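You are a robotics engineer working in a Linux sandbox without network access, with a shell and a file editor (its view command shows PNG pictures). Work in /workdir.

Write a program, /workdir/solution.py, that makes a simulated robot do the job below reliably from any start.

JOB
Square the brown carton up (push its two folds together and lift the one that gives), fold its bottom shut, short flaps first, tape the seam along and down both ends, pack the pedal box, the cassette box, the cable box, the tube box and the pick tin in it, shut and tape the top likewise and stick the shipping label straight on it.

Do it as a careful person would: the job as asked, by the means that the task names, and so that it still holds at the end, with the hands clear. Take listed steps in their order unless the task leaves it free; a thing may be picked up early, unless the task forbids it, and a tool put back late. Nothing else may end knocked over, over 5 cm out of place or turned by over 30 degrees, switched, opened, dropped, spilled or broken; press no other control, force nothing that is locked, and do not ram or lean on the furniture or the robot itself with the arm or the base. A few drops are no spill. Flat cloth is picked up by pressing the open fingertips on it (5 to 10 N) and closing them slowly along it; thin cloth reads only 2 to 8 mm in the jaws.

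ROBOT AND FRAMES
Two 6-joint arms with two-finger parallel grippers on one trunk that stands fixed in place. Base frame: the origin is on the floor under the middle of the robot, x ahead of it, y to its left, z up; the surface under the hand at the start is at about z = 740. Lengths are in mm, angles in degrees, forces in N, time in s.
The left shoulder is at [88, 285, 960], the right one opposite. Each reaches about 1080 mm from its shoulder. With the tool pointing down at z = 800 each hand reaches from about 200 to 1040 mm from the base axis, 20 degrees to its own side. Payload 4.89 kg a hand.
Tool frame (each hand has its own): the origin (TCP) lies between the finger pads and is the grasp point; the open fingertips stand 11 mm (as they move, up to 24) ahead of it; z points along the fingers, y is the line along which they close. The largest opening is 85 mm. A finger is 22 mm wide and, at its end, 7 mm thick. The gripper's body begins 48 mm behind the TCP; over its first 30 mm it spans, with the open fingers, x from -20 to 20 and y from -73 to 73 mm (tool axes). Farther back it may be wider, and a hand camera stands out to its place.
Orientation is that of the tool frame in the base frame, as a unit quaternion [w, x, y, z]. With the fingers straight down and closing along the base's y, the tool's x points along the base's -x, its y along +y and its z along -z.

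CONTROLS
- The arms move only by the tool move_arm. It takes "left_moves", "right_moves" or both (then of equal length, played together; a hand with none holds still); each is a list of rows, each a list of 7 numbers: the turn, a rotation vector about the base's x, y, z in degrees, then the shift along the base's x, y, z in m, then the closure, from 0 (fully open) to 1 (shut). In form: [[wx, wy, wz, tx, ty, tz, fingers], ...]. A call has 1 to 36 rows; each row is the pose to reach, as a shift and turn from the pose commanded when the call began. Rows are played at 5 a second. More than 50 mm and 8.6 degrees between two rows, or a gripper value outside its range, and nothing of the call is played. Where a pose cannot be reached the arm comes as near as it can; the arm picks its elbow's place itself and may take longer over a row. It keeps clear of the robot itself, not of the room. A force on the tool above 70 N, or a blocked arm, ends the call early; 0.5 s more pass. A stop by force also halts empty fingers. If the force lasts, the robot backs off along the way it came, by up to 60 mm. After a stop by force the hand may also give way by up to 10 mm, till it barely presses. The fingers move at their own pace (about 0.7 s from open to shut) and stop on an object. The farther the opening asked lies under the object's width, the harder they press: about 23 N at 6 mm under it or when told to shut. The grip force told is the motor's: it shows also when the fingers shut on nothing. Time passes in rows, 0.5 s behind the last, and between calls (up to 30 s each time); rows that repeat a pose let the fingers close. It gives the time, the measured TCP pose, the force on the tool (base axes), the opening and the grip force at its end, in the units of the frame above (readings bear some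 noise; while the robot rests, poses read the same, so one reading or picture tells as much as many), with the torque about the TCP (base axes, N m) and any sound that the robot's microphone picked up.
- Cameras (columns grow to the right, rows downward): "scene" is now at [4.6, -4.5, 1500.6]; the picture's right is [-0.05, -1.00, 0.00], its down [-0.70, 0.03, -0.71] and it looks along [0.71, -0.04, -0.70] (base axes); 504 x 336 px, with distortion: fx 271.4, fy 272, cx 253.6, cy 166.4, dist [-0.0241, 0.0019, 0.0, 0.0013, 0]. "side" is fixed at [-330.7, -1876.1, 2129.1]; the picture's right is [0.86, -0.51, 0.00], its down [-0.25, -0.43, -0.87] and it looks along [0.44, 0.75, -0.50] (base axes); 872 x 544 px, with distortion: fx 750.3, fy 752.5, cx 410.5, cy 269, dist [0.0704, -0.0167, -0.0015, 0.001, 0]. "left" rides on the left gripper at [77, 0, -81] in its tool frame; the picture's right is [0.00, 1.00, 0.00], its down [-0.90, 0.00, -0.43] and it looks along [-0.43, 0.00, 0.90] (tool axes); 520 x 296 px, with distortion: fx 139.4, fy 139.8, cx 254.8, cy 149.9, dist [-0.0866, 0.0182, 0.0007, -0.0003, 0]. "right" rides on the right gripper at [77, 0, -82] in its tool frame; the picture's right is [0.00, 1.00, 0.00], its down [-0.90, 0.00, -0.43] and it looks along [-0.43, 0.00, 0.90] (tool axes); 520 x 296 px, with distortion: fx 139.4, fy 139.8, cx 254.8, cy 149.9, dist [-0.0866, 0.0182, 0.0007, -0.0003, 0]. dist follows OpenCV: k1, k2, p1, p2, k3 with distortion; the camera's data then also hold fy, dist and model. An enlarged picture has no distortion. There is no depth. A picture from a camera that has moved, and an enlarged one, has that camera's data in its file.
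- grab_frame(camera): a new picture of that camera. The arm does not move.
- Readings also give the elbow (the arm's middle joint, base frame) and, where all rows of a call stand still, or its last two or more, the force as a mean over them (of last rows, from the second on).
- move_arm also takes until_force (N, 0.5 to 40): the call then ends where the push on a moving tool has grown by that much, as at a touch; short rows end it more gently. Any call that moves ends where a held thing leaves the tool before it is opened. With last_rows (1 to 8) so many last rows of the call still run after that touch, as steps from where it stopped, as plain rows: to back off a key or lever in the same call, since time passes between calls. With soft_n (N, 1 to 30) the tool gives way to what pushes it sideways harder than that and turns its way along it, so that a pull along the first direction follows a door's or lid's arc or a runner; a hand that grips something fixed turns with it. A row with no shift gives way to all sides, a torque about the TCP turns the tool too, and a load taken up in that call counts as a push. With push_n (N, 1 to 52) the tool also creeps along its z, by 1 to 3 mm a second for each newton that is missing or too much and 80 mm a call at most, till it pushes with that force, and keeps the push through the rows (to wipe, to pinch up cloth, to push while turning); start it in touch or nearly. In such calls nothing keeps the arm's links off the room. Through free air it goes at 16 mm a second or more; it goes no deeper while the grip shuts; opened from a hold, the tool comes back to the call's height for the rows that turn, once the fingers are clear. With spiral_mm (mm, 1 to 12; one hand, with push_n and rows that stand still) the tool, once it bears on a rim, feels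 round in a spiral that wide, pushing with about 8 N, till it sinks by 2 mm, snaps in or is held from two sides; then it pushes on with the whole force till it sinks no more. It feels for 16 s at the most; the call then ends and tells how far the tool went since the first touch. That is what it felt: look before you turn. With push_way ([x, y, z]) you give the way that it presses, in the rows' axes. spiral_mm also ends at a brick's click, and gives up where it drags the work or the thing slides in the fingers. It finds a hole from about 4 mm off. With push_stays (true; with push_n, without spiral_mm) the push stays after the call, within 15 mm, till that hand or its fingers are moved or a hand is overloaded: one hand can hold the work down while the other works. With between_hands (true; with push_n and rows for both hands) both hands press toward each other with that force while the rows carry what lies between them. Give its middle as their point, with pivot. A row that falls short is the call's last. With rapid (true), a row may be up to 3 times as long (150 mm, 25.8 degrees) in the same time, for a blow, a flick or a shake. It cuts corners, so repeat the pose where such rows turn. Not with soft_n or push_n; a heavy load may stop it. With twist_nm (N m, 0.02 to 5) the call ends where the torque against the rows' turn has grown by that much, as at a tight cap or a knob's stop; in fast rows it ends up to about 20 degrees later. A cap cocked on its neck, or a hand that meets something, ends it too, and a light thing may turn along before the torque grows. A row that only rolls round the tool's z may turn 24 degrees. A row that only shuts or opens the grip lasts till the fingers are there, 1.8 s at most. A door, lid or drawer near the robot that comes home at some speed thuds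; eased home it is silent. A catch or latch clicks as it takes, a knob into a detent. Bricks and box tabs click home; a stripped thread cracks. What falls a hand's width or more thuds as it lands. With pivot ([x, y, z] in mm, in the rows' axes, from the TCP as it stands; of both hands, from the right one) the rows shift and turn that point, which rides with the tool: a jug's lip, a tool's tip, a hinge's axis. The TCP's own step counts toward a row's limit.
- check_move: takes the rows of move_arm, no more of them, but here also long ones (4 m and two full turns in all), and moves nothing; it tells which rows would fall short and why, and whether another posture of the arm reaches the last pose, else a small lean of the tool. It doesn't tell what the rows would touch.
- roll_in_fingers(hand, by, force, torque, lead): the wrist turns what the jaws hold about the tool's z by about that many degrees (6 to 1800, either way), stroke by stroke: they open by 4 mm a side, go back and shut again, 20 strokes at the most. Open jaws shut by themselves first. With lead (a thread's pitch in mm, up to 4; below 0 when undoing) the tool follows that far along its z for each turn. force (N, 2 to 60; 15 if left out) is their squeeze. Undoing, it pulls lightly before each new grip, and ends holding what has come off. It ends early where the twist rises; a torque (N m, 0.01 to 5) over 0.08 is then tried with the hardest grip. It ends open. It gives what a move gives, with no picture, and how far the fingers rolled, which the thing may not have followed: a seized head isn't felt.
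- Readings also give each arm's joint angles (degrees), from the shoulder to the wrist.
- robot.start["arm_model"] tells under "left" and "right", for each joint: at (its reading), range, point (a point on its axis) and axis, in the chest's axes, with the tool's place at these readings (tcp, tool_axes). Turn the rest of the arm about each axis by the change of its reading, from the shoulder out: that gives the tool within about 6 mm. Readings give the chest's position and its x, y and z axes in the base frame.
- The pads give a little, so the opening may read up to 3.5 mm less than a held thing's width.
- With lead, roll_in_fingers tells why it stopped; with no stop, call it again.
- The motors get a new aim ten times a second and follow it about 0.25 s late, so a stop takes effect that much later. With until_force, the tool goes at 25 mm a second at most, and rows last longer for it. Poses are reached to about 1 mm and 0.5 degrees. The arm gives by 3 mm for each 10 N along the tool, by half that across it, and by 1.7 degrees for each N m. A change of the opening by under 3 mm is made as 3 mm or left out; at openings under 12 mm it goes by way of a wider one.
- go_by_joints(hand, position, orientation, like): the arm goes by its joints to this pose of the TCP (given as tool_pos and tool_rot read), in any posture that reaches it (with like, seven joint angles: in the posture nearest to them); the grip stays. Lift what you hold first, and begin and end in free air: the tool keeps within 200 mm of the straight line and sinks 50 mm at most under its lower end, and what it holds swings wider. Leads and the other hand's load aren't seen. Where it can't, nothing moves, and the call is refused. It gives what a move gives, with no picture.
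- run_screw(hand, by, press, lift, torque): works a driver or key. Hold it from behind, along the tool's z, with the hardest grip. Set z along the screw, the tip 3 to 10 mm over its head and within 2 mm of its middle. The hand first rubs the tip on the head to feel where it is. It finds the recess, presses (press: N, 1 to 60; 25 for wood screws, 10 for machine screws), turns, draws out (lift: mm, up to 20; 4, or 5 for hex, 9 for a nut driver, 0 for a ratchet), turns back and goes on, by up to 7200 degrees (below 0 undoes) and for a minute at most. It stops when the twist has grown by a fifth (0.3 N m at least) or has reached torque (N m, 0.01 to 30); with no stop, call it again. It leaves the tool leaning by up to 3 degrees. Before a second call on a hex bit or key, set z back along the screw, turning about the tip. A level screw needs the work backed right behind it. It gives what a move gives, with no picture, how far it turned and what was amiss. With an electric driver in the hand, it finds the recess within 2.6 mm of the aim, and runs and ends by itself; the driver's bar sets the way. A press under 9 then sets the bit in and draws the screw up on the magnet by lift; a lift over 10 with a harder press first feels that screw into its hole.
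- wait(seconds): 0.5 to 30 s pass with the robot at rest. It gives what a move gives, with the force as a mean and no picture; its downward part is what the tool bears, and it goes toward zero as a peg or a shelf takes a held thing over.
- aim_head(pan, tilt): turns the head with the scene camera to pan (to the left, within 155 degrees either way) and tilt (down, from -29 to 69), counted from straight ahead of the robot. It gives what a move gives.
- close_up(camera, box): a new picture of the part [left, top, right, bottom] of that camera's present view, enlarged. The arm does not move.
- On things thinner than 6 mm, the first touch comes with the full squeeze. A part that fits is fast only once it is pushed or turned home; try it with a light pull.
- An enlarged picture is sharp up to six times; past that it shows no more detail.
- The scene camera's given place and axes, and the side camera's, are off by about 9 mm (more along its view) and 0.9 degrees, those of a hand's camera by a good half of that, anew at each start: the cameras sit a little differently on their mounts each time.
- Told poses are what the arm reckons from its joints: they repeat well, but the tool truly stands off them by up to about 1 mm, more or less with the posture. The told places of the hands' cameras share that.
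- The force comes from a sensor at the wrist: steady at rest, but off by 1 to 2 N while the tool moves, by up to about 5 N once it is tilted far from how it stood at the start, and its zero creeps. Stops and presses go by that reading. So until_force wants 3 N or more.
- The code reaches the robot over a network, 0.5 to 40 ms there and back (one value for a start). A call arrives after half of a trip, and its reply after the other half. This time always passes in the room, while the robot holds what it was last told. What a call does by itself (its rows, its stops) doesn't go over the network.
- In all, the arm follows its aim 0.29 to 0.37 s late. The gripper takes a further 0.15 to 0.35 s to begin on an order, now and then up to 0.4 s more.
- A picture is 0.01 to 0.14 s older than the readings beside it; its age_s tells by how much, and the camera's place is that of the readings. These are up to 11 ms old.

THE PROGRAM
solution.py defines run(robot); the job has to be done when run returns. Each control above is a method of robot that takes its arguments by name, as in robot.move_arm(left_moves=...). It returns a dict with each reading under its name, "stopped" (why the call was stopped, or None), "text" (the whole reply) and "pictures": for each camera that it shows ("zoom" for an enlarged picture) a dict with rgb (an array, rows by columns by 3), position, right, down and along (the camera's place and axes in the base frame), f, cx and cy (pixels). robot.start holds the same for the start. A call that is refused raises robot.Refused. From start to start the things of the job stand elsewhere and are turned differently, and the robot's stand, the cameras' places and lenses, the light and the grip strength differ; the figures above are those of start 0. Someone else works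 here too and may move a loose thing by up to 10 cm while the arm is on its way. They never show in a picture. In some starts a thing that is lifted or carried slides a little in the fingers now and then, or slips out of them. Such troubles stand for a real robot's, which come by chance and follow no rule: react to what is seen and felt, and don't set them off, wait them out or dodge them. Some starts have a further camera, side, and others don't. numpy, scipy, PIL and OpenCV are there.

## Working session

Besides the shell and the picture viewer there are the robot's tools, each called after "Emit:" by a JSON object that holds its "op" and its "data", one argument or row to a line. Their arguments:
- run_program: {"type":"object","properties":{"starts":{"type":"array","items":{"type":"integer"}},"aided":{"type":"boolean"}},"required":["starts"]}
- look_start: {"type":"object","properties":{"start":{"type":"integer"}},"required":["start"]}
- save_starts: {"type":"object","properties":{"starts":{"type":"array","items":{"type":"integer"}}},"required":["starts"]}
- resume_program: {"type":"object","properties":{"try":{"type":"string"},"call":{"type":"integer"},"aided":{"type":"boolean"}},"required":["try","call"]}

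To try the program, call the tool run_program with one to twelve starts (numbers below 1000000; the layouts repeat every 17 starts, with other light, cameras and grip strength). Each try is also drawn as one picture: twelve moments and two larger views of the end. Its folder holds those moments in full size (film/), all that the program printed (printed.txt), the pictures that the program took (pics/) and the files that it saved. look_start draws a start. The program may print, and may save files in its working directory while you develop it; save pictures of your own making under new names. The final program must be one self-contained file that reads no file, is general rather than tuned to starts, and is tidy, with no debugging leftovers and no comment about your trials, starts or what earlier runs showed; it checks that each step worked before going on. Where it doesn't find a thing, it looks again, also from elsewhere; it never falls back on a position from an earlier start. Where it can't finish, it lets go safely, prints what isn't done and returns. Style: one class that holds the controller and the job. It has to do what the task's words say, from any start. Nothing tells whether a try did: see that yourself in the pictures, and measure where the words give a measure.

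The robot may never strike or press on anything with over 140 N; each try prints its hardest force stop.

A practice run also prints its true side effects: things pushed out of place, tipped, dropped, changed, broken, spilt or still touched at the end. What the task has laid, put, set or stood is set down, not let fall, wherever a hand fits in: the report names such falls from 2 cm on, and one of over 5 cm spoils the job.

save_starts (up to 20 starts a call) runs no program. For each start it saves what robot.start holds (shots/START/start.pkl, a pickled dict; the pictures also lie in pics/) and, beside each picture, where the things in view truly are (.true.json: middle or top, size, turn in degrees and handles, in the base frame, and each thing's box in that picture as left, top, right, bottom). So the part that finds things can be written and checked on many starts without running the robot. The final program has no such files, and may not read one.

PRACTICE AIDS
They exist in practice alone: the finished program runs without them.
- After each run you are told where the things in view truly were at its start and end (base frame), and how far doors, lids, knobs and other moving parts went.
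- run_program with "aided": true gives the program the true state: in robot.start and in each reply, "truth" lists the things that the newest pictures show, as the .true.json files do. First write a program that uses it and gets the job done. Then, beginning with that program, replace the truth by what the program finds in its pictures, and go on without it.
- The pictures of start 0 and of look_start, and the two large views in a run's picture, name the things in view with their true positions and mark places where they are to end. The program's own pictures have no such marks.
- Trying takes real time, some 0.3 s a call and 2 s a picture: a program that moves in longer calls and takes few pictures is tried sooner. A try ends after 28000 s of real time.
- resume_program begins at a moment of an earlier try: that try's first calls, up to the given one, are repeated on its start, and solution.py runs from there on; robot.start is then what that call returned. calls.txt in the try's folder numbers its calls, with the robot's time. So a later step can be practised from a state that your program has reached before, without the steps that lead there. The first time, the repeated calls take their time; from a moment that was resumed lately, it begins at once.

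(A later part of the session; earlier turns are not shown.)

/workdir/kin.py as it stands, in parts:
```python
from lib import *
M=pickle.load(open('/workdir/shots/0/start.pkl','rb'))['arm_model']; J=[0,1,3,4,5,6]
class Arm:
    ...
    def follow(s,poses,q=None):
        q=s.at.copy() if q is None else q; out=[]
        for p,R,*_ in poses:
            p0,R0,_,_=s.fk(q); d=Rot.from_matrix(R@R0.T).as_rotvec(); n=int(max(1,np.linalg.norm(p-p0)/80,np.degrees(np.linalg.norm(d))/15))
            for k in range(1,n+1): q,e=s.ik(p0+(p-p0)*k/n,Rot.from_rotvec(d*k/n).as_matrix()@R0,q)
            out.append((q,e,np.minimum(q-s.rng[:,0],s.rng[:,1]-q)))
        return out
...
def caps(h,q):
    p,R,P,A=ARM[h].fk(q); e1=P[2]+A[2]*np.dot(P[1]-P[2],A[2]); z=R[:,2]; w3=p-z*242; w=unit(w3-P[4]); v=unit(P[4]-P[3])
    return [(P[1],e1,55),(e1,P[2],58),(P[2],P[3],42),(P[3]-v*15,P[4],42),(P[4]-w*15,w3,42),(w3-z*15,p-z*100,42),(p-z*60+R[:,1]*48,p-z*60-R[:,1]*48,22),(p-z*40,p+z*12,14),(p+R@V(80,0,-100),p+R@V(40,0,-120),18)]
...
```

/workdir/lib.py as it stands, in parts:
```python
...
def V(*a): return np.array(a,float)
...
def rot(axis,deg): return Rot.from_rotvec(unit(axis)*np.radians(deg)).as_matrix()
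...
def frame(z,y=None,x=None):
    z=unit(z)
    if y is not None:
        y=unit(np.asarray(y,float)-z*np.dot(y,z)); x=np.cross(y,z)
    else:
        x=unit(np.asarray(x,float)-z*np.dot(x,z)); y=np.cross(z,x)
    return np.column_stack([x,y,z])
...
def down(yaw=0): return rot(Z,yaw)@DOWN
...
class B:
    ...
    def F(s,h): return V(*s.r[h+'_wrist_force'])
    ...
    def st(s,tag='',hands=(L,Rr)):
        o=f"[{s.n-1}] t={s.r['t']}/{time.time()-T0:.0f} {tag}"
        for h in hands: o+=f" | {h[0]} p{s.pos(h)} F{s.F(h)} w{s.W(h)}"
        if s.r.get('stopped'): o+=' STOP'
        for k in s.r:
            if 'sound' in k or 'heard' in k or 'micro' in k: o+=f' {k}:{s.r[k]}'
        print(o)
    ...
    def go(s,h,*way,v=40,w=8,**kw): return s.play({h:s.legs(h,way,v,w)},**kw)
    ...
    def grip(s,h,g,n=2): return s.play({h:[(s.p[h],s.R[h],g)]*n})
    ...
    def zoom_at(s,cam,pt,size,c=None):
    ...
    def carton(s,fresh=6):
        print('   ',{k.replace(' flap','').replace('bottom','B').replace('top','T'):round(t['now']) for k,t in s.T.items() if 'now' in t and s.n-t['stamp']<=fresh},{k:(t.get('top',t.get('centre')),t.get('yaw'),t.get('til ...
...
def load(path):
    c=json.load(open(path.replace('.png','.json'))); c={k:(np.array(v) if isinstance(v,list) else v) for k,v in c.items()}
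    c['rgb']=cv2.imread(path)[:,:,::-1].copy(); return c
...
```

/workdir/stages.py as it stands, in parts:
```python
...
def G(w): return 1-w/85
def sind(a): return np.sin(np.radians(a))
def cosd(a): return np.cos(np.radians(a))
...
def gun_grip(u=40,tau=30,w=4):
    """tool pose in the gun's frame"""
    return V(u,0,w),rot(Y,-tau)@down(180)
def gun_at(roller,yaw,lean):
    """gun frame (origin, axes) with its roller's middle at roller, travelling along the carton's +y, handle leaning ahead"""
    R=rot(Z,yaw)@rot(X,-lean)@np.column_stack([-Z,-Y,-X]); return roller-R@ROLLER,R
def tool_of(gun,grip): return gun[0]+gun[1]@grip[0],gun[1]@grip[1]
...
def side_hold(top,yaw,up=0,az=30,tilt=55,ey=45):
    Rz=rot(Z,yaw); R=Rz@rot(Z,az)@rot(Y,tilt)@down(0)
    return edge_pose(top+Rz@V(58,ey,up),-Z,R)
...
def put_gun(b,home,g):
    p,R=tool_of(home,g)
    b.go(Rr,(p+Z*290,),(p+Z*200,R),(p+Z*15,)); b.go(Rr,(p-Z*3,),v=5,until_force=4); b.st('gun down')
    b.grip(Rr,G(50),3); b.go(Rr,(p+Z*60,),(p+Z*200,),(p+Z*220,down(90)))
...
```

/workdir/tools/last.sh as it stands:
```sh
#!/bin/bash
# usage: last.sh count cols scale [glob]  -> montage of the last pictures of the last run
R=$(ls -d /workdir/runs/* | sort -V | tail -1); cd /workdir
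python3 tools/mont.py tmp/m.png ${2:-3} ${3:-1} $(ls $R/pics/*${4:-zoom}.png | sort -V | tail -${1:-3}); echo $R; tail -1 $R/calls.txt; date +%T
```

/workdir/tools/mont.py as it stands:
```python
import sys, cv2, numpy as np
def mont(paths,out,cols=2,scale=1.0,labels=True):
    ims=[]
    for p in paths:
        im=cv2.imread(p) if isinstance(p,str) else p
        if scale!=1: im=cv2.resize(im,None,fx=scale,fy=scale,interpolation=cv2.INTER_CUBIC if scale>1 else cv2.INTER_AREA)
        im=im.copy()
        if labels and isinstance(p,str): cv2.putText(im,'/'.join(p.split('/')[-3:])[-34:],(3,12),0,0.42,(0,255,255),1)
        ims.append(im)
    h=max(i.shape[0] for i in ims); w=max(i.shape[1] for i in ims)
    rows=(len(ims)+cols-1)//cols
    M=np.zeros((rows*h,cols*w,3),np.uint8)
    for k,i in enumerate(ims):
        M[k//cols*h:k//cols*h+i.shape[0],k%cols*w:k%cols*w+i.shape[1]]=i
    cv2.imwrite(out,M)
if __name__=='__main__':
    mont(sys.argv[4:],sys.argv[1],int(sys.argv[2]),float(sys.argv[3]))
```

Emit:
{"op": "resume_program", "data": {
  "try": "041_start0",
  "call": 144,
  "aided": true
}}

```text
start 0: the program ran to its end; ended at 398 s after 19 calls; force stops 0; side effects: wj carton front top is still touched; wj gun is still touched; picture: runs/043_start0/film.png
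truly, at the start (base frame, mm): pedal box middle [830.0, 388.0, 764.0], turned -84.0 degrees; brown carton inside top [718.0, 59.0, 818.0], turned -93.0 degrees; cassette box middle [740.0, 383.0, 780.0], turned -89.0 degrees; cable box middle [645.0, 387.0, 759.0], turned -83.0 degrees; tube box middle [807.0, 275.0, 762.0], turned 1.0 degrees; pick tin middle [667.0, 273.0, 755.0], turned 7.0 degrees; shipping label middle [735.0, -451.0, 815.0], turned -74.0 degrees; brown carton right bottom flap middle [670.0, -124.0, 744.0], turned to -0.0 degrees (shut 90.0, open 0.0); brown carton back bottom flap middle [667.0, -89.0, 751.0], turned to 0.0 degrees (shut 90.0, open 0.0); red tape gun middle [756.0, -267.0, 769.0], turned -5.0 degrees; brown carton back wall middle [756.0, -93.0, 751.0], turned to 178.0 degrees (shut 90.0, open 0.0); white order tray middle [738.0, 343.0, 746.0], turned -87.0 degrees; brown carton back top flap middle [845.0, -97.0, 751.0], turned to 0.0 degrees (shut 90.0, open 0.0); brown carton front bottom flap middle [674.0, 61.0, 742.0], turned to 0.0 degrees (shut 90.0, open 0.0); label feeder middle [738.0, -451.0, 777.0], turned -74.0 degrees; brown carton left bottom flap middle [680.0, 96.0, 748.0], turned to 0.0 degrees (shut 90.0, open 0.0)
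truly, at the end (base frame, mm): brown carton middle [750.0, 61.0, 792.0], turned -40.0 degrees; cassette box middle [773.0, -50.0, 783.0], turned 51.0 degrees; shipping label middle [735.0, -451.0, 815.0], turned -74.0 degrees; brown carton front top flap middle [726.0, 32.0, 843.0], turned to 90.1 degrees (shut 90.0, open 0.0); red tape gun middle [539.0, 139.0, 928.0], turned -40.0 degrees; brown carton left top flap middle [645.0, 50.0, 839.0], turned to 89.8 degrees (shut 90.0, open 0.0); brown carton left wall middle [615.0, 74.0, 792.0], turned to 89.8 degrees (shut 90.0, open 0.0); brown carton back top flap middle [676.0, -27.0, 843.0], turned to 90.0 degrees (shut 90.0, open 0.0); brown carton right top flap middle [757.0, -45.0, 839.0], turned to 89.8 degrees (shut 90.0, open 0.0); brown carton back bottom flap middle [676.0, -27.0, 742.0], turned to 89.9 degrees (shut 90.0, open 0.0); brown carton back wall middle [652.0, -57.0, 793.0], turned to 90.2 degrees (shut 90.0, open 0.0); brown carton right wall middle [786.0, -70.0, 792.0], turned to 89.8 degrees (shut 90.0, open 0.0); white order tray middle [738.0, 343.0, 746.0], turned -87.0 degrees
truly, parts that move: brown carton right bottom flap turns from 90 (shut) to 0 (open) degrees: -0 at the start, -0 to -0 on the way, -0 at the end; brown carton back bottom flap turns from 90 (shut) to 0 (open) degrees: 0 at the start, 0 to 89.9 on the way, 89.9 at the end; brown carton back wall turns from 90 (shut) to 0 (open) degrees: 178 at the start, 90.2 to 178 on the way, 90.2 at the end; brown carton back top flap turns from 90 (shut) to 0 (open) degrees: 0 at the start, 0 to 90.1 on the way, 90 at the end; brown carton front bottom flap turns from 90 (shut) to 0 (open) degrees: 0 at the start, 0 to 0 on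 the way, 0 at the end; brown carton left bottom flap turns from 90 (shut) to 0 (open) degrees: 0 at the start, 0 to 0 on the way, 0 at the end; brown carton left top flap turns from 90 (shut) to 0 (open) degrees: 89.1 at the start, 89.1 to 89.8 on the way, 89.8 at the end; brown carton front top flap turns from 90 (shut) to 0 (open) degrees: 80.8 at the start, 80.8 to 90.1 on the way, 90.1 at the end
    {'left T': 89, 'front T': 81, 'back T': 81, 'left wall': 90, 'right T': 89, 'back wall': 90, 'right wall': 90} {'brown carton': ([750.0, 61.0, 792.0], -40.0, 90)}
(array([701.1,   2.8,   0. ]), 50.0)
[2] t=354.7/3 hold | l p[672.7  26.5 870.6] F[ 5.  -4.4  8.6] w40.0 | r p[ 659.  -157.3  919.6] F[ 1.3 -1.3  1.1] w36.5
    {'left T': 90, 'front T': 89, 'back T': 89, 'left wall': 90, 'right T': 90, 'back wall': 90, 'right wall': 90} {'brown carton': ([750.0, 61.0, 792.0], -40.0, 90)}
[4] t=362.4/17 gripped | l p[672.1  26.9 869.8] F[ 3.5 -3.3  7.8] w40.0 | r p[ 706.3 -280.2  770.9] F[-1.   0.   0.4] w22.1
[5] t=364.1/20 lifted | l p[672.1  26.9 869.7] F[ 3.5 -2.8  7.9] w40.0 | r p[ 706.7 -280.6  840.2] F[-0.9  0.9 -4.9] w22.1
{'name': 'red tape gun', 'centre': [757.0, -269.0, 838.0], 'size': [307.0, 125.0, 58.0], 'yaw': -6.0, 'tilt': 0, 'foot_top_z': [808.0, 868.0], 'handles': [[662.0, -277.0, 838.0]], 'stamp': 5}
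   gun: handle off [ 0.2 -1.2 -0.4] centre [93.8 17.   0.1] 1 w 22.1 M [-0.1  0.1 -0.1]
[7] t=369.4/32 before wall | l p[672.   27.  869.7] F[ 2.9 -3.1  7.9] w40.0 | r p[ 848.3 -123.5  976.7] F[ 0.7 -0.9 -3.4] w22.1
wall F [-0.  -3.7 -0.7] L [-0.6 -3.5  8.3] (array([701.1,   2.8,   0. ]), 50.0) []
top F [ 0.2 -0.6  6.2] L [-1.1 -3.5  8. ] (array([701.1,   2.8,   0. ]), 50.0) ['heard: rip, rip']
side hold F [ 0.7 -0.5  6.6] L [-2.6  1.6 22. ] (array([701.1,   2.8,   0. ]), 50.0) []
end F [-0.5  2.5  4.9] L [-2.8  1.3 21.8] (array([701.1,   2.8,   0. ]), 50.0) ['heard: rip, rip, rip, rip']
down F [ 0.5  7.1 -0.2] L [-2.6  0.7 22.1] (array([701.1,   2.8,   0. ]), 50.0) ['heard: rip, rip, snap, rip']
48 F [ 0.4  6.7 -0.8] L [-2.1  0.8 22.2] (array([701.1,   2.8,   0. ]), 50.0) []
45 F [-0.1  6.2 -0.5] L [-2.6  0.7 22.1] (array([701.1,   2.8,   0. ]), 50.0) []
42 F [-0.2  6.1 -0.5] L [-2.4  0.4 22.3] (array([701.1,   2.8,   0. ]), 50.0) ['heard: snap']
off F [ 0.3  1.7 -0.4] L [-2.4  0.5 22. ] (array([701.1,   2.8,   0. ]), 50.0) []
    {'left T': 90, 'front T': 90, 'back T': 90, 'left wall': 90, 'right T': 90, 'back wall': 90, 'right wall': 90, 'back B': 90} {'brown carton': ([750.0, 61.0, 792.0], -40.0, 90)}
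```

```bash
cd /workdir && tools/last.sh 3 3 0.9; grep -n "rip\|snap" runs/037_start0/printed.txt | cut -c1-200
```

```text
/workdir/runs/043_start0
163 397.6 s close_up
04:59:18
6:(122, -8, 52) F [-0.   5.3  0.2] L [-0.1 -1.4 14.8] [76.3 54.4 20.1] [  1.4  -0.1 -10. ] -39.0 89.8 ['heard: rip']
7:(122, -20, 52) F [0.1 4.8 0.6] L [-0.4 -1.6 14.6] [76.3 54.4 20.1] [  1.4  -0.1 -10. ] -39.0 89.8 ['heard: rip']
8:(122, -40, 52) F [0.2 4.8 1.2] L [-0.2 -1.6 14.6] [76.2 54.3 20.1] [  1.4  -0.1 -10. ] -39.0 89.8 ['heard: rip']
12:42 F [ 0.2  6.3 -0.3] L [-0.6 -3.1 14.7] [76.2 54.2 20.1] [  1.4  -0.1 -10. ] -39.0 89.8 ['heard: snap']
```

View /workdir/tmp/m.png

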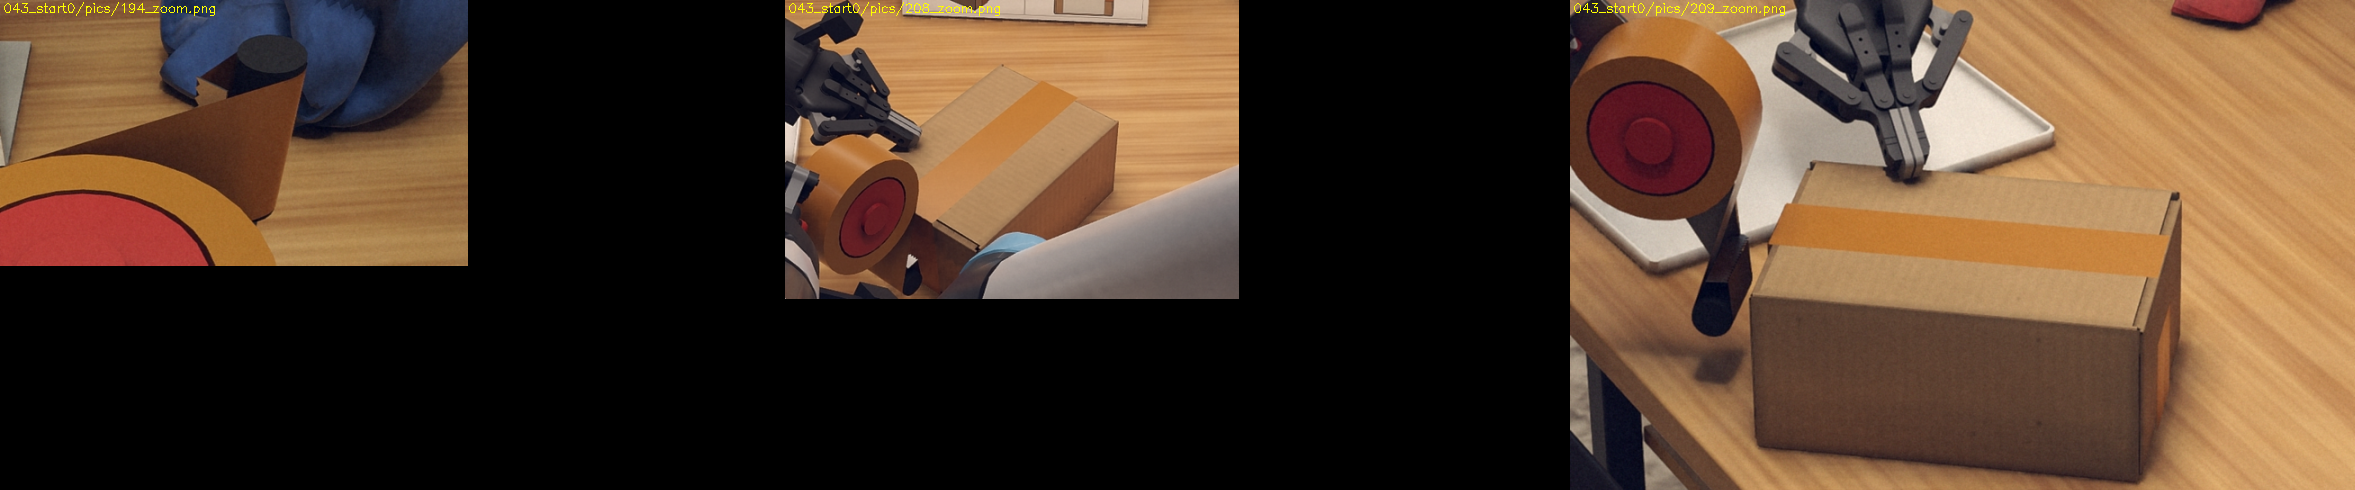

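```bash
cd /workdir && cat > /tmp/t.py <<'E'
import sys; sys.path.insert(0,'/workdir')
from stages import *; from kin import *
g=gun_grip(45,48,2); home=(V(662,-276,769),rot(Z,-6))
for c in (V(700,0,0),V(735,-20,0),V(735,20,0),V(700,-40,0)):
  for H in (921,847.5):
    yaw=50; Rz=rot(Z,yaw); top=c+Z*H
    def P(y,z,l): return tool_of(gun_at(top+Rz@V(0,y,z),yaw,l),g)
    p,R=tool_of(home,g)
    q=ARM[Rr].follow([(p+Z*190,down(90)),(p,R),(p+Z*150,R),P(-165,-20,-5),P(-20,10,0),P(108,10,42)])[-1][0]
    ql=ARM[L].follow([side_hold(top,yaw)])[-1][0]
    o=''
    for l in (52,58,62,66):
        for z in (4,-55):
            q2,e,m=ARM[Rr].follow([P(125,z,l)],q)[-1]
            o+=f' | {l},{z}: e{e:.0f} m{m.min():.0f}(j{m.argmin()+1}) j5={q2[4]:.0f} gap{gap(caps(L,ql)[:3],caps(Rr,q2))[0]:.0f}'
    print(c[:2],H,o)
E
python3 /tmp/t.py
```

```text
[700.   0.] 921  | 52,4: e0 m41(j5) j5=129 gap67 | 52,-55: e0 m41(j5) j5=129 gap80 | 58,4: e0 m35(j5) j5=135 gap52 | 58,-55: e0 m35(j5) j5=135 gap67 | 62,4: e0 m32(j5) j5=138 gap45 | 62,-55: e0 m32(j5) j5=138 gap60 | 66,4: e0 m29(j5) j5=141 gap38 | 66,-55: e0 m29(j5) j5=141 gap56
[700.   0.] 847.5  | 52,4: e0 m41(j5) j5=129 gap73 | 52,-55: e0 m41(j5) j5=129 gap91 | 58,4: e0 m35(j5) j5=135 gap61 | 58,-55: e0 m35(j5) j5=135 gap82 | 62,4: e0 m32(j5) j5=138 gap55 | 62,-55: e0 m32(j5) j5=138 gap77 | 66,4: e0 m29(j5) j5=141 gap51 | 66,-55: e0 m29(j5) j5=141 gap77
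[735. -20.] 921  | 52,4: e0 m44(j5) j5=126 gap83 | 52,-55: e0 m44(j5) j5=126 gap98 | 58,4: e0 m39(j5) j5=131 gap69 | 58,-55: e0 m39(j5) j5=131 gap85 | 62,4: e0 m36(j5) j5=134 gap62 | 62,-55: e0 m35(j5) j5=135 gap82 | 66,4: e0 m32(j5) j5=138 gap57 | 66,-55: e0 m32(j5) j5=138 gap77
[735. -20.] 847.5  | 52,4: e0 m44(j5) j5=126 gap91 | 52,-55: e0 m44(j5) j5=126 gap111 | 58,4: e0 m39(j5) j5=131 gap79 | 58,-55: e0 m39(j5) j5=131 gap102 | 62,4: e0 m36(j5) j5=134 gap75 | 62,-55: e0 m35(j5) j5=135 gap100 | 66,4: e0 m32(j5) j5=138 gap72 | 66,-55: e0 m32(j5) j5=138 gap100
[735.  20.] 921  | 52,4: e0 m42(j5) j5=128 gap56 | 52,-55: e0 m42(j5) j5=128 gap72 | 58,4: e0 m37(j5) j5=133 gap43 | 58,-55: e0 m37(j5) j5=133 gap60 | 62,4: e0 m34(j5) j5=136 gap34 | 62,-55: e0 m34(j5) j5=136 gap54 | 66,4: e0 m31(j5) j5=139 gap30 | 66,-55: e0 m31(j5) j5=139 gap52
[735.  20.] 847.5  | 52,4: e0 m42(j5) j5=128 gap64 | 52,-55: e0 m42(j5) j5=128 gap87 | 58,4: e0 m37(j5) j5=133 gap54 | 58,-55: e0 m37(j5) j5=133 gap77 | 62,4: e0 m34(j5) j5=136 gap48 | 62,-55: e0 m34(j5) j5=136 gap76 | 66,4: e0 m31(j5) j5=139 gap47 | 66,-55: e0 m31(j5) j5=139 gap76
[700. -40.] 921  | 52,4: e0 m43(j5) j5=127 gap95 | 52,-55: e0 m43(j5) j5=127 gap108 | 58,4: e0 m37(j5) j5=133 gap82 | 58,-55: e0 m37(j5) j5=133 gap97 | 62,4: e0 m34(j5) j5=136 gap73 | 62,-55: e0 m34(j5) j5=136 gap89 | 66,4: e0 m31(j5) j5=139 gap69 | 66,-55: e0 m31(j5) j5=139 gap86
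[700. -40.] 847.5  | 52,4: e0 m43(j5) j5=127 gap101 | 52,-55: e0 m43(j5) j5=127 gap119 | 58,4: e0 m37(j5) j5=133 gap90 | 58,-55: e0 m37(j5) j5=133 gap110 | 62,4: e0 m34(j5) j5=136 gap83 | 62,-55: e0 m34(j5) j5=136 gap105 | 66,4: e0 m31(j5) j5=139 gap81 | 66,-55: e0 m31(j5) j5=139 gap104
```

```bash
cd /workdir && sed -n 150,160p runs/043_start0/calls.txt | tr '\n' ';'; cat > solution.py <<'E'
import sys; sys.path.insert(0,'/workdir')
from stages import *
def run(robot,b=None):
    if b is None: b=B(robot)
    b.cams=pickle.load(open('/workdir/shots/0/start.pkl','rb'))['pictures']
    c,yaw=V(701.1,2.8,0),50; H=839.5; top=c+Z*(H+8); Rz=rot(Z,yaw); g=gun_grip(45,48,2); b.g[Rr]=G(8); b.g[L]=1
    def P(y,z,l): return tool_of(gun_at(top+Rz@V(0,y,z),yaw,l),g)
    print(b.p[Rr]-P(108,10,42)[0]); F0=V(.7,-.9,-3.4)
    def rep(t): print(t,'F',Rz.T@(b.F(Rr)-F0),'L',Rz.T@b.F(L),[l for l in b.r['text'].split('\n') if 'heard' in l])
    b.p[Rr],b.R[Rr]=P(108,10,42)
    for way in ([(116,9,48),(124,9,54),(132,4,61),(132,-8,61)],[(122,-10,61)],[(122,-30,61)],[(122,-55,61)]):
        b.go(Rr,*[P(*a) for a in way],v=6); rep(way[-1])
    for l in (50,46,43,40,37):
        b.go(Rr,P(122,-55,l),w=1.5); rep(l)
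        if 'snap' in b.r['text']: break
    b.go(Rr,P(150,-52,l+3),v=10); rep('off')
    home=(V(662,-276,769),rot(Z,-6))
    b.go(L,(b.p[L]+Z*40,),(V(700,300,1000),down(0)))
    put_gun(b,home,g); b.zoom_at('scene',c+Z*820,330); b.zoom_at('side',c+Z*820,330); b.carton()
    lab=V(735,-451,815)
    b.zoom_at('scene',lab,260); b.zoom_at('side',lab,260)
E
```

```text
150 364.1 s close_up;151 369.4 s move_arm;152 370.9 s move_arm;153 375.4 s move_arm;154 379.7 s move_arm;155 381.3 s move_arm;156 387.7 s move_arm;157 392.7 s move_arm;158 394.0 s move_arm;159 395.0 s move_arm;160 396.1 s move_arm;
```

Emit:
{"op": "resume_program", "data": {
  "try": "043_start0",
  "call": 156,
  "aided": true
}}

```text
start 0: the program ran to its end; ended at 419 s after 17 calls; force stops 0; side effects: none; picture: runs/044_start0/film.png
truly, at the start (base frame, mm): pedal box middle [830.0, 388.0, 764.0], turned -84.0 degrees; brown carton inside top [718.0, 59.0, 818.0], turned -93.0 degrees; cassette box middle [740.0, 383.0, 780.0], turned -89.0 degrees; cable box middle [645.0, 387.0, 759.0], turned -83.0 degrees; tube box middle [807.0, 275.0, 762.0], turned 1.0 degrees; pick tin middle [667.0, 273.0, 755.0], turned 7.0 degrees; shipping label middle [735.0, -451.0, 815.0], turned -74.0 degrees; brown carton right bottom flap middle [670.0, -124.0, 744.0], turned to -0.0 degrees (shut 90.0, open 0.0); brown carton back bottom flap middle [667.0, -89.0, 751.0], turned to 0.0 degrees (shut 90.0, open 0.0); red tape gun middle [756.0, -267.0, 769.0], turned -5.0 degrees; brown carton back wall middle [756.0, -93.0, 751.0], turned to 178.0 degrees (shut 90.0, open 0.0); white order tray middle [738.0, 343.0, 746.0], turned -87.0 degrees; brown carton back top flap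 middle [845.0, -97.0, 751.0], turned to 0.0 degrees (shut 90.0, open 0.0); brown carton front bottom flap middle [674.0, 61.0, 742.0], turned to 0.0 degrees (shut 90.0, open 0.0); label feeder middle [738.0, -451.0, 777.0], turned -74.0 degrees; brown carton left bottom flap middle [680.0, 96.0, 748.0], turned to 0.0 degrees (shut 90.0, open 0.0)
truly, at the end (base frame, mm): brown carton middle [851.0, -25.0, 792.0], turned -12.0 degrees; brown carton inside top [835.0, -100.0, 748.0], turned -12.0 degrees; cassette box middle [922.0, -113.0, 783.0], turned 78.0 degrees; shipping label middle [735.0, -451.0, 815.0], turned -74.0 degrees; red tape gun middle [758.0, -270.0, 769.0], turned -6.0 degrees; brown carton back top flap middle [827.0, -138.0, 843.0], turned to 90.0 degrees (shut 90.0, open 0.0); brown carton back wall middle [819.0, -176.0, 793.0], turned to 90.2 degrees (shut 90.0, open 0.0); brown carton left top flap middle [763.0, -85.0, 839.0], turned to 89.8 degrees (shut 90.0, open 0.0); white order tray middle [738.0, 343.0, 746.0], turned -87.0 degrees; label feeder middle [738.0, -451.0, 777.0], turned -74.0 degrees; brown carton left wall middle [726.0, -77.0, 792.0], turned to 89.8 degrees (shut 90.0, open 0.0); brown carton front top flap middle [843.0, -62.0, 843.0], turned to 90.1 degrees (shut 90.0, open 0.0); brown carton right top flap middle [907.0, -116.0, 839.0], turned to 89.8 degrees (shut 90.0, open 0.0); brown carton right wall middle [944.0, -124.0, 792.0], turned to 89.8 degrees (shut 90.0, open 0.0)
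truly, parts that move: brown carton right bottom flap turns from 90 (shut) to 0 (open) degrees: -0 at the start, -0 to -0 on the way, -0 at the end; brown carton back bottom flap turns from 90 (shut) to 0 (open) degrees: 0 at the start, 0 to 89.9 on the way, 89.9 at the end; brown carton back wall turns from 90 (shut) to 0 (open) degrees: 178 at the start, 90.2 to 178 on the way, 90.2 at the end; brown carton back top flap turns from 90 (shut) to 0 (open) degrees: 0 at the start, 0 to 90.1 on the way, 90 at the end; brown carton front bottom flap turns from 90 (shut) to 0 (open) degrees: 0 at the start, 0 to 0 on the way, 0 at the end; brown carton left bottom flap turns from 90 (shut) to 0 (open) degrees: 0 at the start, 0 to 0 on the way, 0 at the end; brown carton left top flap turns from 90 (shut) to 0 (open) degrees: 89.1 at the start, 89.1 to 89.8 on the way, 89.8 at the end; brown carton front top flap turns from 90 (shut) to 0 (open) degrees: 80.8 at the start, 80.8 to 90.1 on the way, 90.1 at the end
[-0.5 -0.2  0.9]
(132, -8, 61) F [ 0.1  2.  -0.2] L [-2.7  1.2 22.6] []
(122, -10, 61) F [ 0.2  8.  -0.3] L [-2.2  0.9 22.5] ['heard: rip']
(122, -30, 61) F [ 0.2  7.5 -0.2] L [-2.4  0.4 22.3] ['heard: rip']
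(122, -55, 61) F [0.3 7.6 0.3] L [-2.3  0.3 22.4] ['heard: rip, snap, rip']
50 F [ 0.1  5.5 -1.5] L [-2.1 -0.3 22.1] []
46 F [ 0.4  5.3 -1.2] L [-2.1 -0.1 22.3] []
43 F [ 0.9  4.9 -1.5] L [-1.9 -0.  22.5] ['heard: snap']
off F [-0.   1.4 -1. ] L [-2.3 -0.1 22. ] []
[11] t=413.1/106 gun down | l p[699.3 299.8 991.9] F[ 0.2 -0.4  0.2] w0.0 | r p[ 706.4 -280.9  771.1] F[-0.6  1.  -2.5] w22.1 STOP
    {'front T': 90, 'left T': 90, 'left wall': 90, 'back T': 90, 'right T': 90, 'back wall': 90, 'right wall': 90, 'back B': 90} {'brown carton': ([851.0, -25.0, 792.0], -12.0, 90), 'inside': ([835.0, -100.0, 748.0], -12.0, None)}
```

```bash
cd /workdir && tools/last.sh 4 2 0.8
```

```text
/workdir/runs/044_start0
173 419.1 s close_up
05:02:40
```

View /workdir/tmp/m.png

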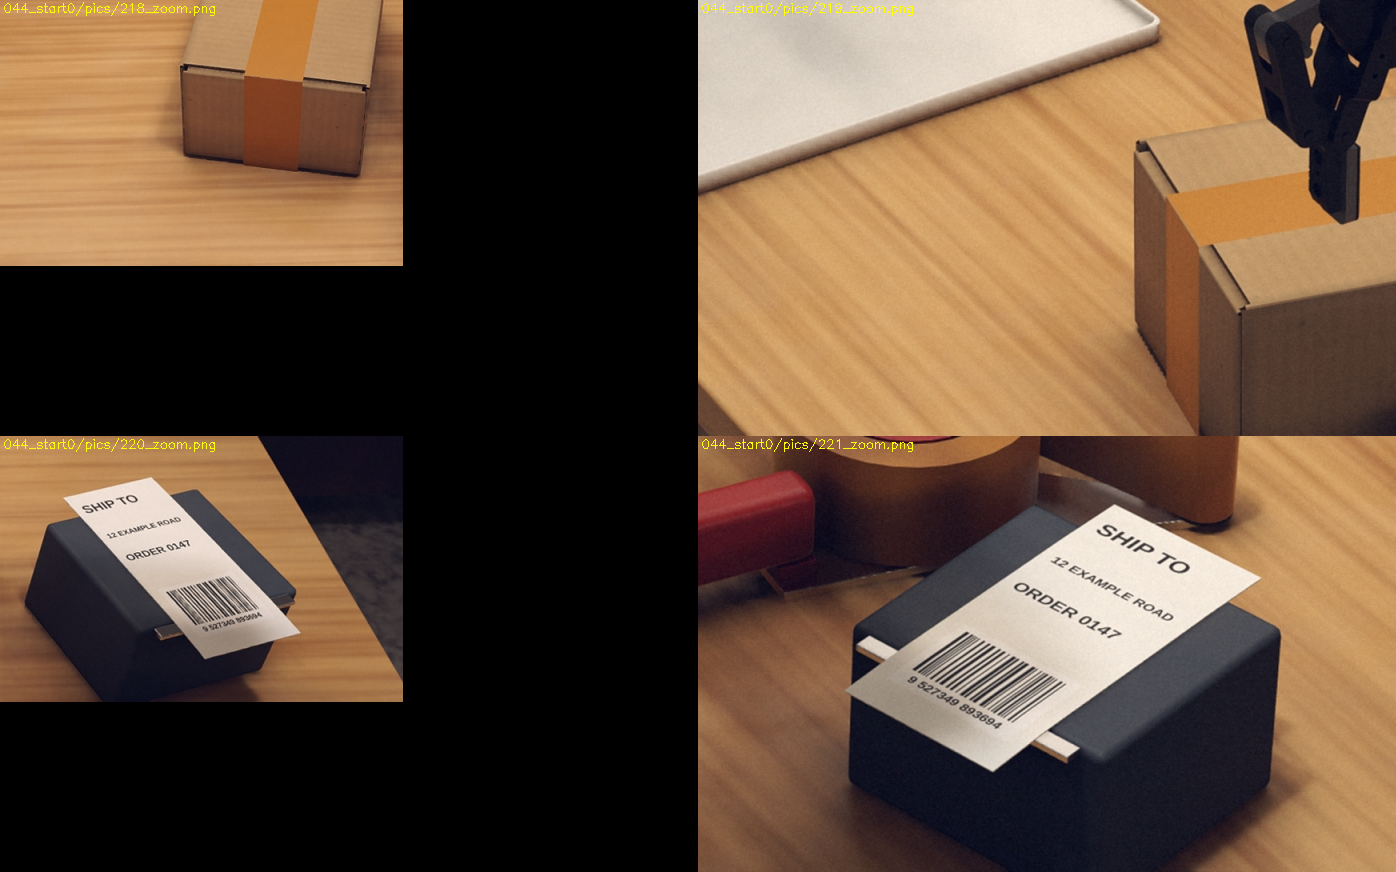

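```bash
cd /workdir
python3 - <<'E'
s=open('stages.py').read()
s=s.replace("b.go(Rr,(p+Z*290,),(p+Z*200,R),(p+Z*15,))","b.go(Rr,(b.p[Rr]+Z*130,),(p+Z*330,),(p+Z*200,R),(p+Z*15,))")
open('stages.py','w').write(s)
import json
for i in range(17):
    T={}
    for cam in ('side','right','left','scene'):
        try:
            for t in json.load(open(f'shots/{i}/pics/000_{cam}.true.json'))['things']: T[t['name']]=t
        except Exception as e: pass
    f=T['label feeder']; l=T['shipping label']; g=T['red tape gun']; tr=T['white order tray']; c=T['brown carton inside']
    print(i,'feeder',f['centre'][:2],f['yaw'],'label',l['centre'],l['yaw'],'gun',g['handles'][0][:2],g['yaw'],'tray',tr['centre'][:2],tr['yaw'],'carton',c['top'][:2],c['yaw'])
E
cat > /tmp/t.py <<'E'
import sys; sys.path.insert(0,'/workdir')
from stages import *; from kin import *
def tool(az,pitch,side): 
    z=rot(Z,az)@V(cosd(pitch),0,-sind(pitch)); return frame(z,x=rot(Z,az)@Y*side)
for side in (1,-1):
  for lab,az in ((V(735,-451,815),16),(V(640,-430,815),-15),(V(820,-520,815),20)):
    for pitch in (15,30,45):
        p=lab-rot(Z,az)@X*92; R=tool(az,pitch,side)
        out=ARM[Rr].follow([(p+Z*200,down(az-90*side)),(p,R)]); q,e,m=out[-1]
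        o=f'side {side} {lab[:2]} az {az} pitch {pitch}: q{q.round()} e{e:.0f} m{m.min():.0f}(j{m.argmin()+1}) low {ARM[Rr].fk(q)[2][3:,2].round()} w1 {ARM[Rr].fk(q)[2][3].round()}'
        c=V(725,-20,850); Rz=rot(Z,50)
        for pt in (30,45):
            p2=c+Rz@V(-35,-92,15)
            q2,e,m=ARM[Rr].follow([(p+Z*200,tool(az,60,side)),(p+Z*200,tool(80,60,side)),(p2+Z*150,tool(140,60,side)),(p2,tool(140,pt,side))],q)[-1]; o+=f' | {pt}: e{e:.0f} m{m.min():.0f}(j{m.argmin()+1}) j3={q2[2]:.0f} j5={q2[4]:.0f} j6={q2[5]:.0f}'
        print(o)
E
python3 /tmp/t.py
```

```text
0 feeder [738.0, -451.0] -74.0 label [735.0, -451.0, 815.0] -74.0 gun [661.0, -276.0] -5.0 tray [738.0, 343.0] -87.0 carton [718.0, 59.0] -93.0
side 1 [ 735. -451.] az 16 pitch 15: q[-39.  59. 128. 252.  38.  70.] e0 m21(j4) low [787. 787. 852.] w1 [ 309. -613.  787.] | 30: e11 m-11(j3) j3=-9 j5=54 j6=-65 | 45: e0 m29(j3) j3=31 j5=60 j6=-55
side 1 [ 735. -451.] az 16 pitch 30: q[-36.  46. 133. 226.  47.  57.] e0 m31(j3) low [863. 863. 886.] w1 [ 315. -597.  863.] | 30: e11 m-11(j3) j3=-9 j5=54 j6=-65 | 45: e0 m29(j3) j3=31 j5=60 j6=-55
side 1 [ 735. -451.] az 16 pitch 45: q[-32.  34. 132. 200.  58.  52.] e0 m32(j3) low [930. 930. 915.] w1 [ 345. -588.  930.] | 30: e11 m-11(j3) j3=-9 j5=54 j6=-65 | 45: e0 m29(j3) j3=31 j5=60 j6=-55
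side 1 [ 640. -430.] az -15 pitch 15: q[-13.  66. 140. 281.  91.  90.] e0 m-8(j4) low [781. 781. 852.] w1 [ 271. -463.  781.] | 30: e11 m-11(j3) j3=-9 j5=54 j6=-65 | 45: e0 m29(j3) j3=31 j5=60 j6=-55
side 1 [ 640. -430.] az -15 pitch 30: q[-14.  52. 146. 258.  91.  91.] e0 m15(j4) low [850. 850. 886.] w1 [ 270. -464.  850.] | 30: e11 m-11(j3) j3=-9 j5=54 j6=-65 | 45: e0 m29(j3) j3=31 j5=60 j6=-55
side 1 [ 640. -430.] az -15 pitch 45: q[-14.  35. 147. 227.  91.  91.] e0 m17(j3) low [916. 916. 915.] w1 [ 287. -468.  916.] | 30: e11 m-11(j3) j3=-9 j5=54 j6=-65 | 45: e0 m29(j3) j3=31 j5=60 j6=-55
side 1 [ 820. -520.] az 20 pitch 15: q[-41.  59. 110. 231.  33.  65.] e0 m42(j4) low [790. 790. 852.] w1 [ 395. -697.  790.] | 30: e11 m-11(j3) j3=-9 j5=54 j6=-65 | 45: e0 m29(j3) j3=31 j5=60 j6=-55
side 1 [ 820. -520.] az 20 pitch 30: q[-38.  48. 116. 206.  43.  51.] e0 m48(j3) low [869. 869. 886.] w1 [ 400. -678.  869.] | 30: e11 m-11(j3) j3=-9 j5=54 j6=-65 | 45: e0 m29(j3) j3=31 j5=60 j6=-55
side 1 [ 820. -520.] az 20 pitch 45: q[-35.  40. 114. 184.  55.  45.] e0 m50(j3) low [936. 936. 915.] w1 [ 430. -666.  936.] | 30: e11 m-11(j3) j3=-9 j5=54 j6=-65 | 45: e0 m29(j3) j3=31 j5=60 j6=-55
side -1 [ 735. -451.] az 16 pitch 15: q[ -39.   59.  128.  252.   38. -110.] e0 m21(j4) low [787. 787. 852.] w1 [ 309. -613.  787.] | 30: e11 m-70(j6) j3=-9 j5=54 j6=-245 | 45: e0 m-60(j6) j3=31 j5=60 j6=-235
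side -1 [ 735. -451.] az 16 pitch 30: q[ -36.   46.  133.  226.   47. -123.] e0 m31(j3) low [863. 863. 886.] w1 [ 315. -597.  863.] | 30: e11 m-70(j6) j3=-9 j5=54 j6=-245 | 45: e0 m-60(j6) j3=31 j5=60 j6=-235
side -1 [ 735. -451.] az 16 pitch 45: q[ -32.   34.  132.  200.   58. -128.] e0 m32(j3) low [930. 930. 915.] w1 [ 345. -588.  930.] | 30: e11 m-70(j6) j3=-9 j5=54 j6=-245 | 45: e0 m-60(j6) j3=31 j5=60 j6=-235
side -1 [ 640. -430.] az -15 pitch 15: q[-13.  66. 140. 281.  91. -90.] e0 m-8(j4) low [781. 781. 852.] w1 [ 271. -463.  781.] | 30: e11 m-70(j6) j3=-9 j5=54 j6=-245 | 45: e0 m-60(j6) j3=31 j5=60 j6=-235
side -1 [ 640. -430.] az -15 pitch 30: q[-14.  52. 146. 258.  91. -89.] e0 m15(j4) low [850. 850. 886.] w1 [ 270. -464.  850.] | 30: e11 m-70(j6) j3=-9 j5=54 j6=-245 | 45: e0 m-60(j6) j3=31 j5=60 j6=-235
side -1 [ 640. -430.] az -15 pitch 45: q[-14.  35. 147. 227.  91. -89.] e0 m17(j3) low [916. 916. 916.] w1 [ 287. -468.  916.] | 30: e11 m-70(j6) j3=-9 j5=54 j6=-245 | 45: e0 m-60(j6) j3=31 j5=60 j6=-235
side -1 [ 820. -520.] az 20 pitch 15: q[ -41.   59.  110.  231.   33. -115.] e0 m42(j4) low [790. 790. 852.] w1 [ 395. -697.  790.] | 30: e11 m-70(j6) j3=-9 j5=54 j6=-245 | 45: e0 m-60(j6) j3=31 j5=60 j6=-235
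side -1 [ 820. -520.] az 20 pitch 30: q[ -38.   48.  116.  206.   43. -129.] e0 m46(j6) low [869. 869. 886.] w1 [ 400. -678.  869.] | 30: e11 m-70(j6) j3=-9 j5=54 j6=-245 | 45: e0 m-60(j6) j3=31 j5=60 j6=-235
side -1 [ 820. -520.] az 20 pitch 45: q[ -35.   40.  114.  184.   55. -135.] e0 m40(j6) low [936. 936. 915.] w1 [ 430. -666.  936.] | 30: e11 m-70(j6) j3=-9 j5=54 j6=-245 | 45: e0 m-60(j6) j3=31 j5=60 j6=-235Traceback (most recent call last):
  File "<stdin>", line 11, in <module>
KeyError: 'label feeder'
```

```bash
cd /workdir && cat > tools/layouts.py <<'E'
import json
def truth(i):
    T={}
    for cam in ('side','right','left','scene'):
        try:
            for t in json.load(open(f'/workdir/shots/{i}/pics/000_{cam}.true.json'))['things']: T[t['name']]=t
        except Exception as e: pass
    return T
if __name__=='__main__':
  for i in range(17):
    T=truth(i)
    def f(n,k='centre'):
        t=T.get(n)
        if not t: return None
        p=t[k][0] if k=='handles' else t[k]
        return [int(p[0]),int(p[1]),int(t['yaw'])]
    print(i,'feeder',f('label feeder'),'label',f('shipping label'),'gun',f('red tape gun','handles'),'tray',f('white order tray'),'carton',f('brown carton inside','top'))
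E
python3 tools/layouts.py
cat > solution.py <<'E'
import sys; sys.path.insert(0,'/workdir')
from stages import *
def tool(az,pitch,side=1): 
    z=rot(Z,az)@V(cosd(pitch),0,-sind(pitch)); return frame(z,x=rot(Z,az)@Y*side)
def run(robot,b=None):
    if b is None: b=B(robot)
    b.cams=pickle.load(open('/workdir/shots/0/start.pkl','rb'))['pictures']
    g=gun_grip(45,48,2); b.g[Rr]=G(8); b.g[L]=1
    home=(V(662,-276,769),rot(Z,-6))
    b.go(L,(b.p[L]+Z*40,),(V(700,300,1000),down(0)))
    put_gun(b,home,g); b.carton()
    lab=V(735,-451,815); az=16; u=rot(Z,az)@X; R=tool(az,25)
    tipm=lab-u*62-Z*2
    p=tipm-R[:,2]*24
    b.go(Rr,(p-u*60+Z*200,down(az-90),G(24)),(p-u*60+Z*100,R),(p-R[:,2]*45,)); b.st('before')
    b.zoom_at('side',lab,300)
    b.go(Rr,(p,),v=10); b.st('at'); b.zoom_at('side',lab,300)
    b.grip(Rr,1,4); b.st('pinched'); b.zoom_at('side',lab,300)
    for d in (10,40,100,170):
        b.go(Rr,(p+Z*d-u*d*.1,),v=6); b.st(f'lift {d}'); print(b.r['text'][-200:].split('\n')[-1],b.T.get('shipping label'),b.T.get('label feeder'))
        if d>10: b.zoom_at('side',lab+Z*d/2,380)
E
```

```text
0 feeder [738, -451, -74] label [735, -451, -74] gun [661, -276, -5] tray [738, 343, -87] carton [718, 59, -93]
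1 feeder None label [843, -477, -79] gun [660, -315, 0] tray [778, 394, -91] carton [758, 30, -48]
2 feeder None label [805, -429, -99] gun [691, -228, -11] tray None carton [716, 77, -72]
3 feeder None label [872, -531, -81] gun [652, -363, 14] tray [744, 295, -91] carton [732, 46, -92]
4 feeder None label [645, -586, -71] gun [558, -410, -1] tray [607, 325, 81] carton [606, -119, -19]
5 feeder [688, -530, -109] label [686, -529, -109] gun [554, -329, -14] tray [632, 347, -81] carton [582, 0, -80]
6 feeder None label [697, -521, -63] gun [591, -336, 7] tray [730, 395, -87] carton [602, 55, -71]
7 feeder None label [786, -491, -91] gun [574, -330, -2] tray None carton [644, 12, -89]
8 feeder None label [787, -559, -115] gun [689, -370, -8] tray None carton [761, -47, 9]
9 feeder None label [838, -374, -67] gun [691, -192, -6] tray [777, 481, 88] carton [737, 179, -97]
10 feeder None label [764, -434, -76] gun [660, -260, 1] tray [744, 378, -92] carton [676, 97, -70]
11 feeder None label [916, -549, -75] gun [699, -393, 3] tray None carton [720, -25, -62]
12 feeder None label [812, -489, -110] gun [676, -304, 6] tray [776, 331, -90] carton [720, 40, -68]
13 feeder None label [857, -545, -90] gun None tray [785, 314, 5] carton [745, -40, -90]
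14 feeder None label [747, -445, -78] gun [628, -262, 2] tray [700, 523, -87] carton [818, 97, 81]
15 feeder None label [790, -488, -85] gun [693, -275, -6] tray [819, 351, -87] carton [732, 54, -78]
16 feeder None label [881, -488, -85] gun [707, -317, -9] tray [809, 367, -109] carton [723, 18, -54]
```

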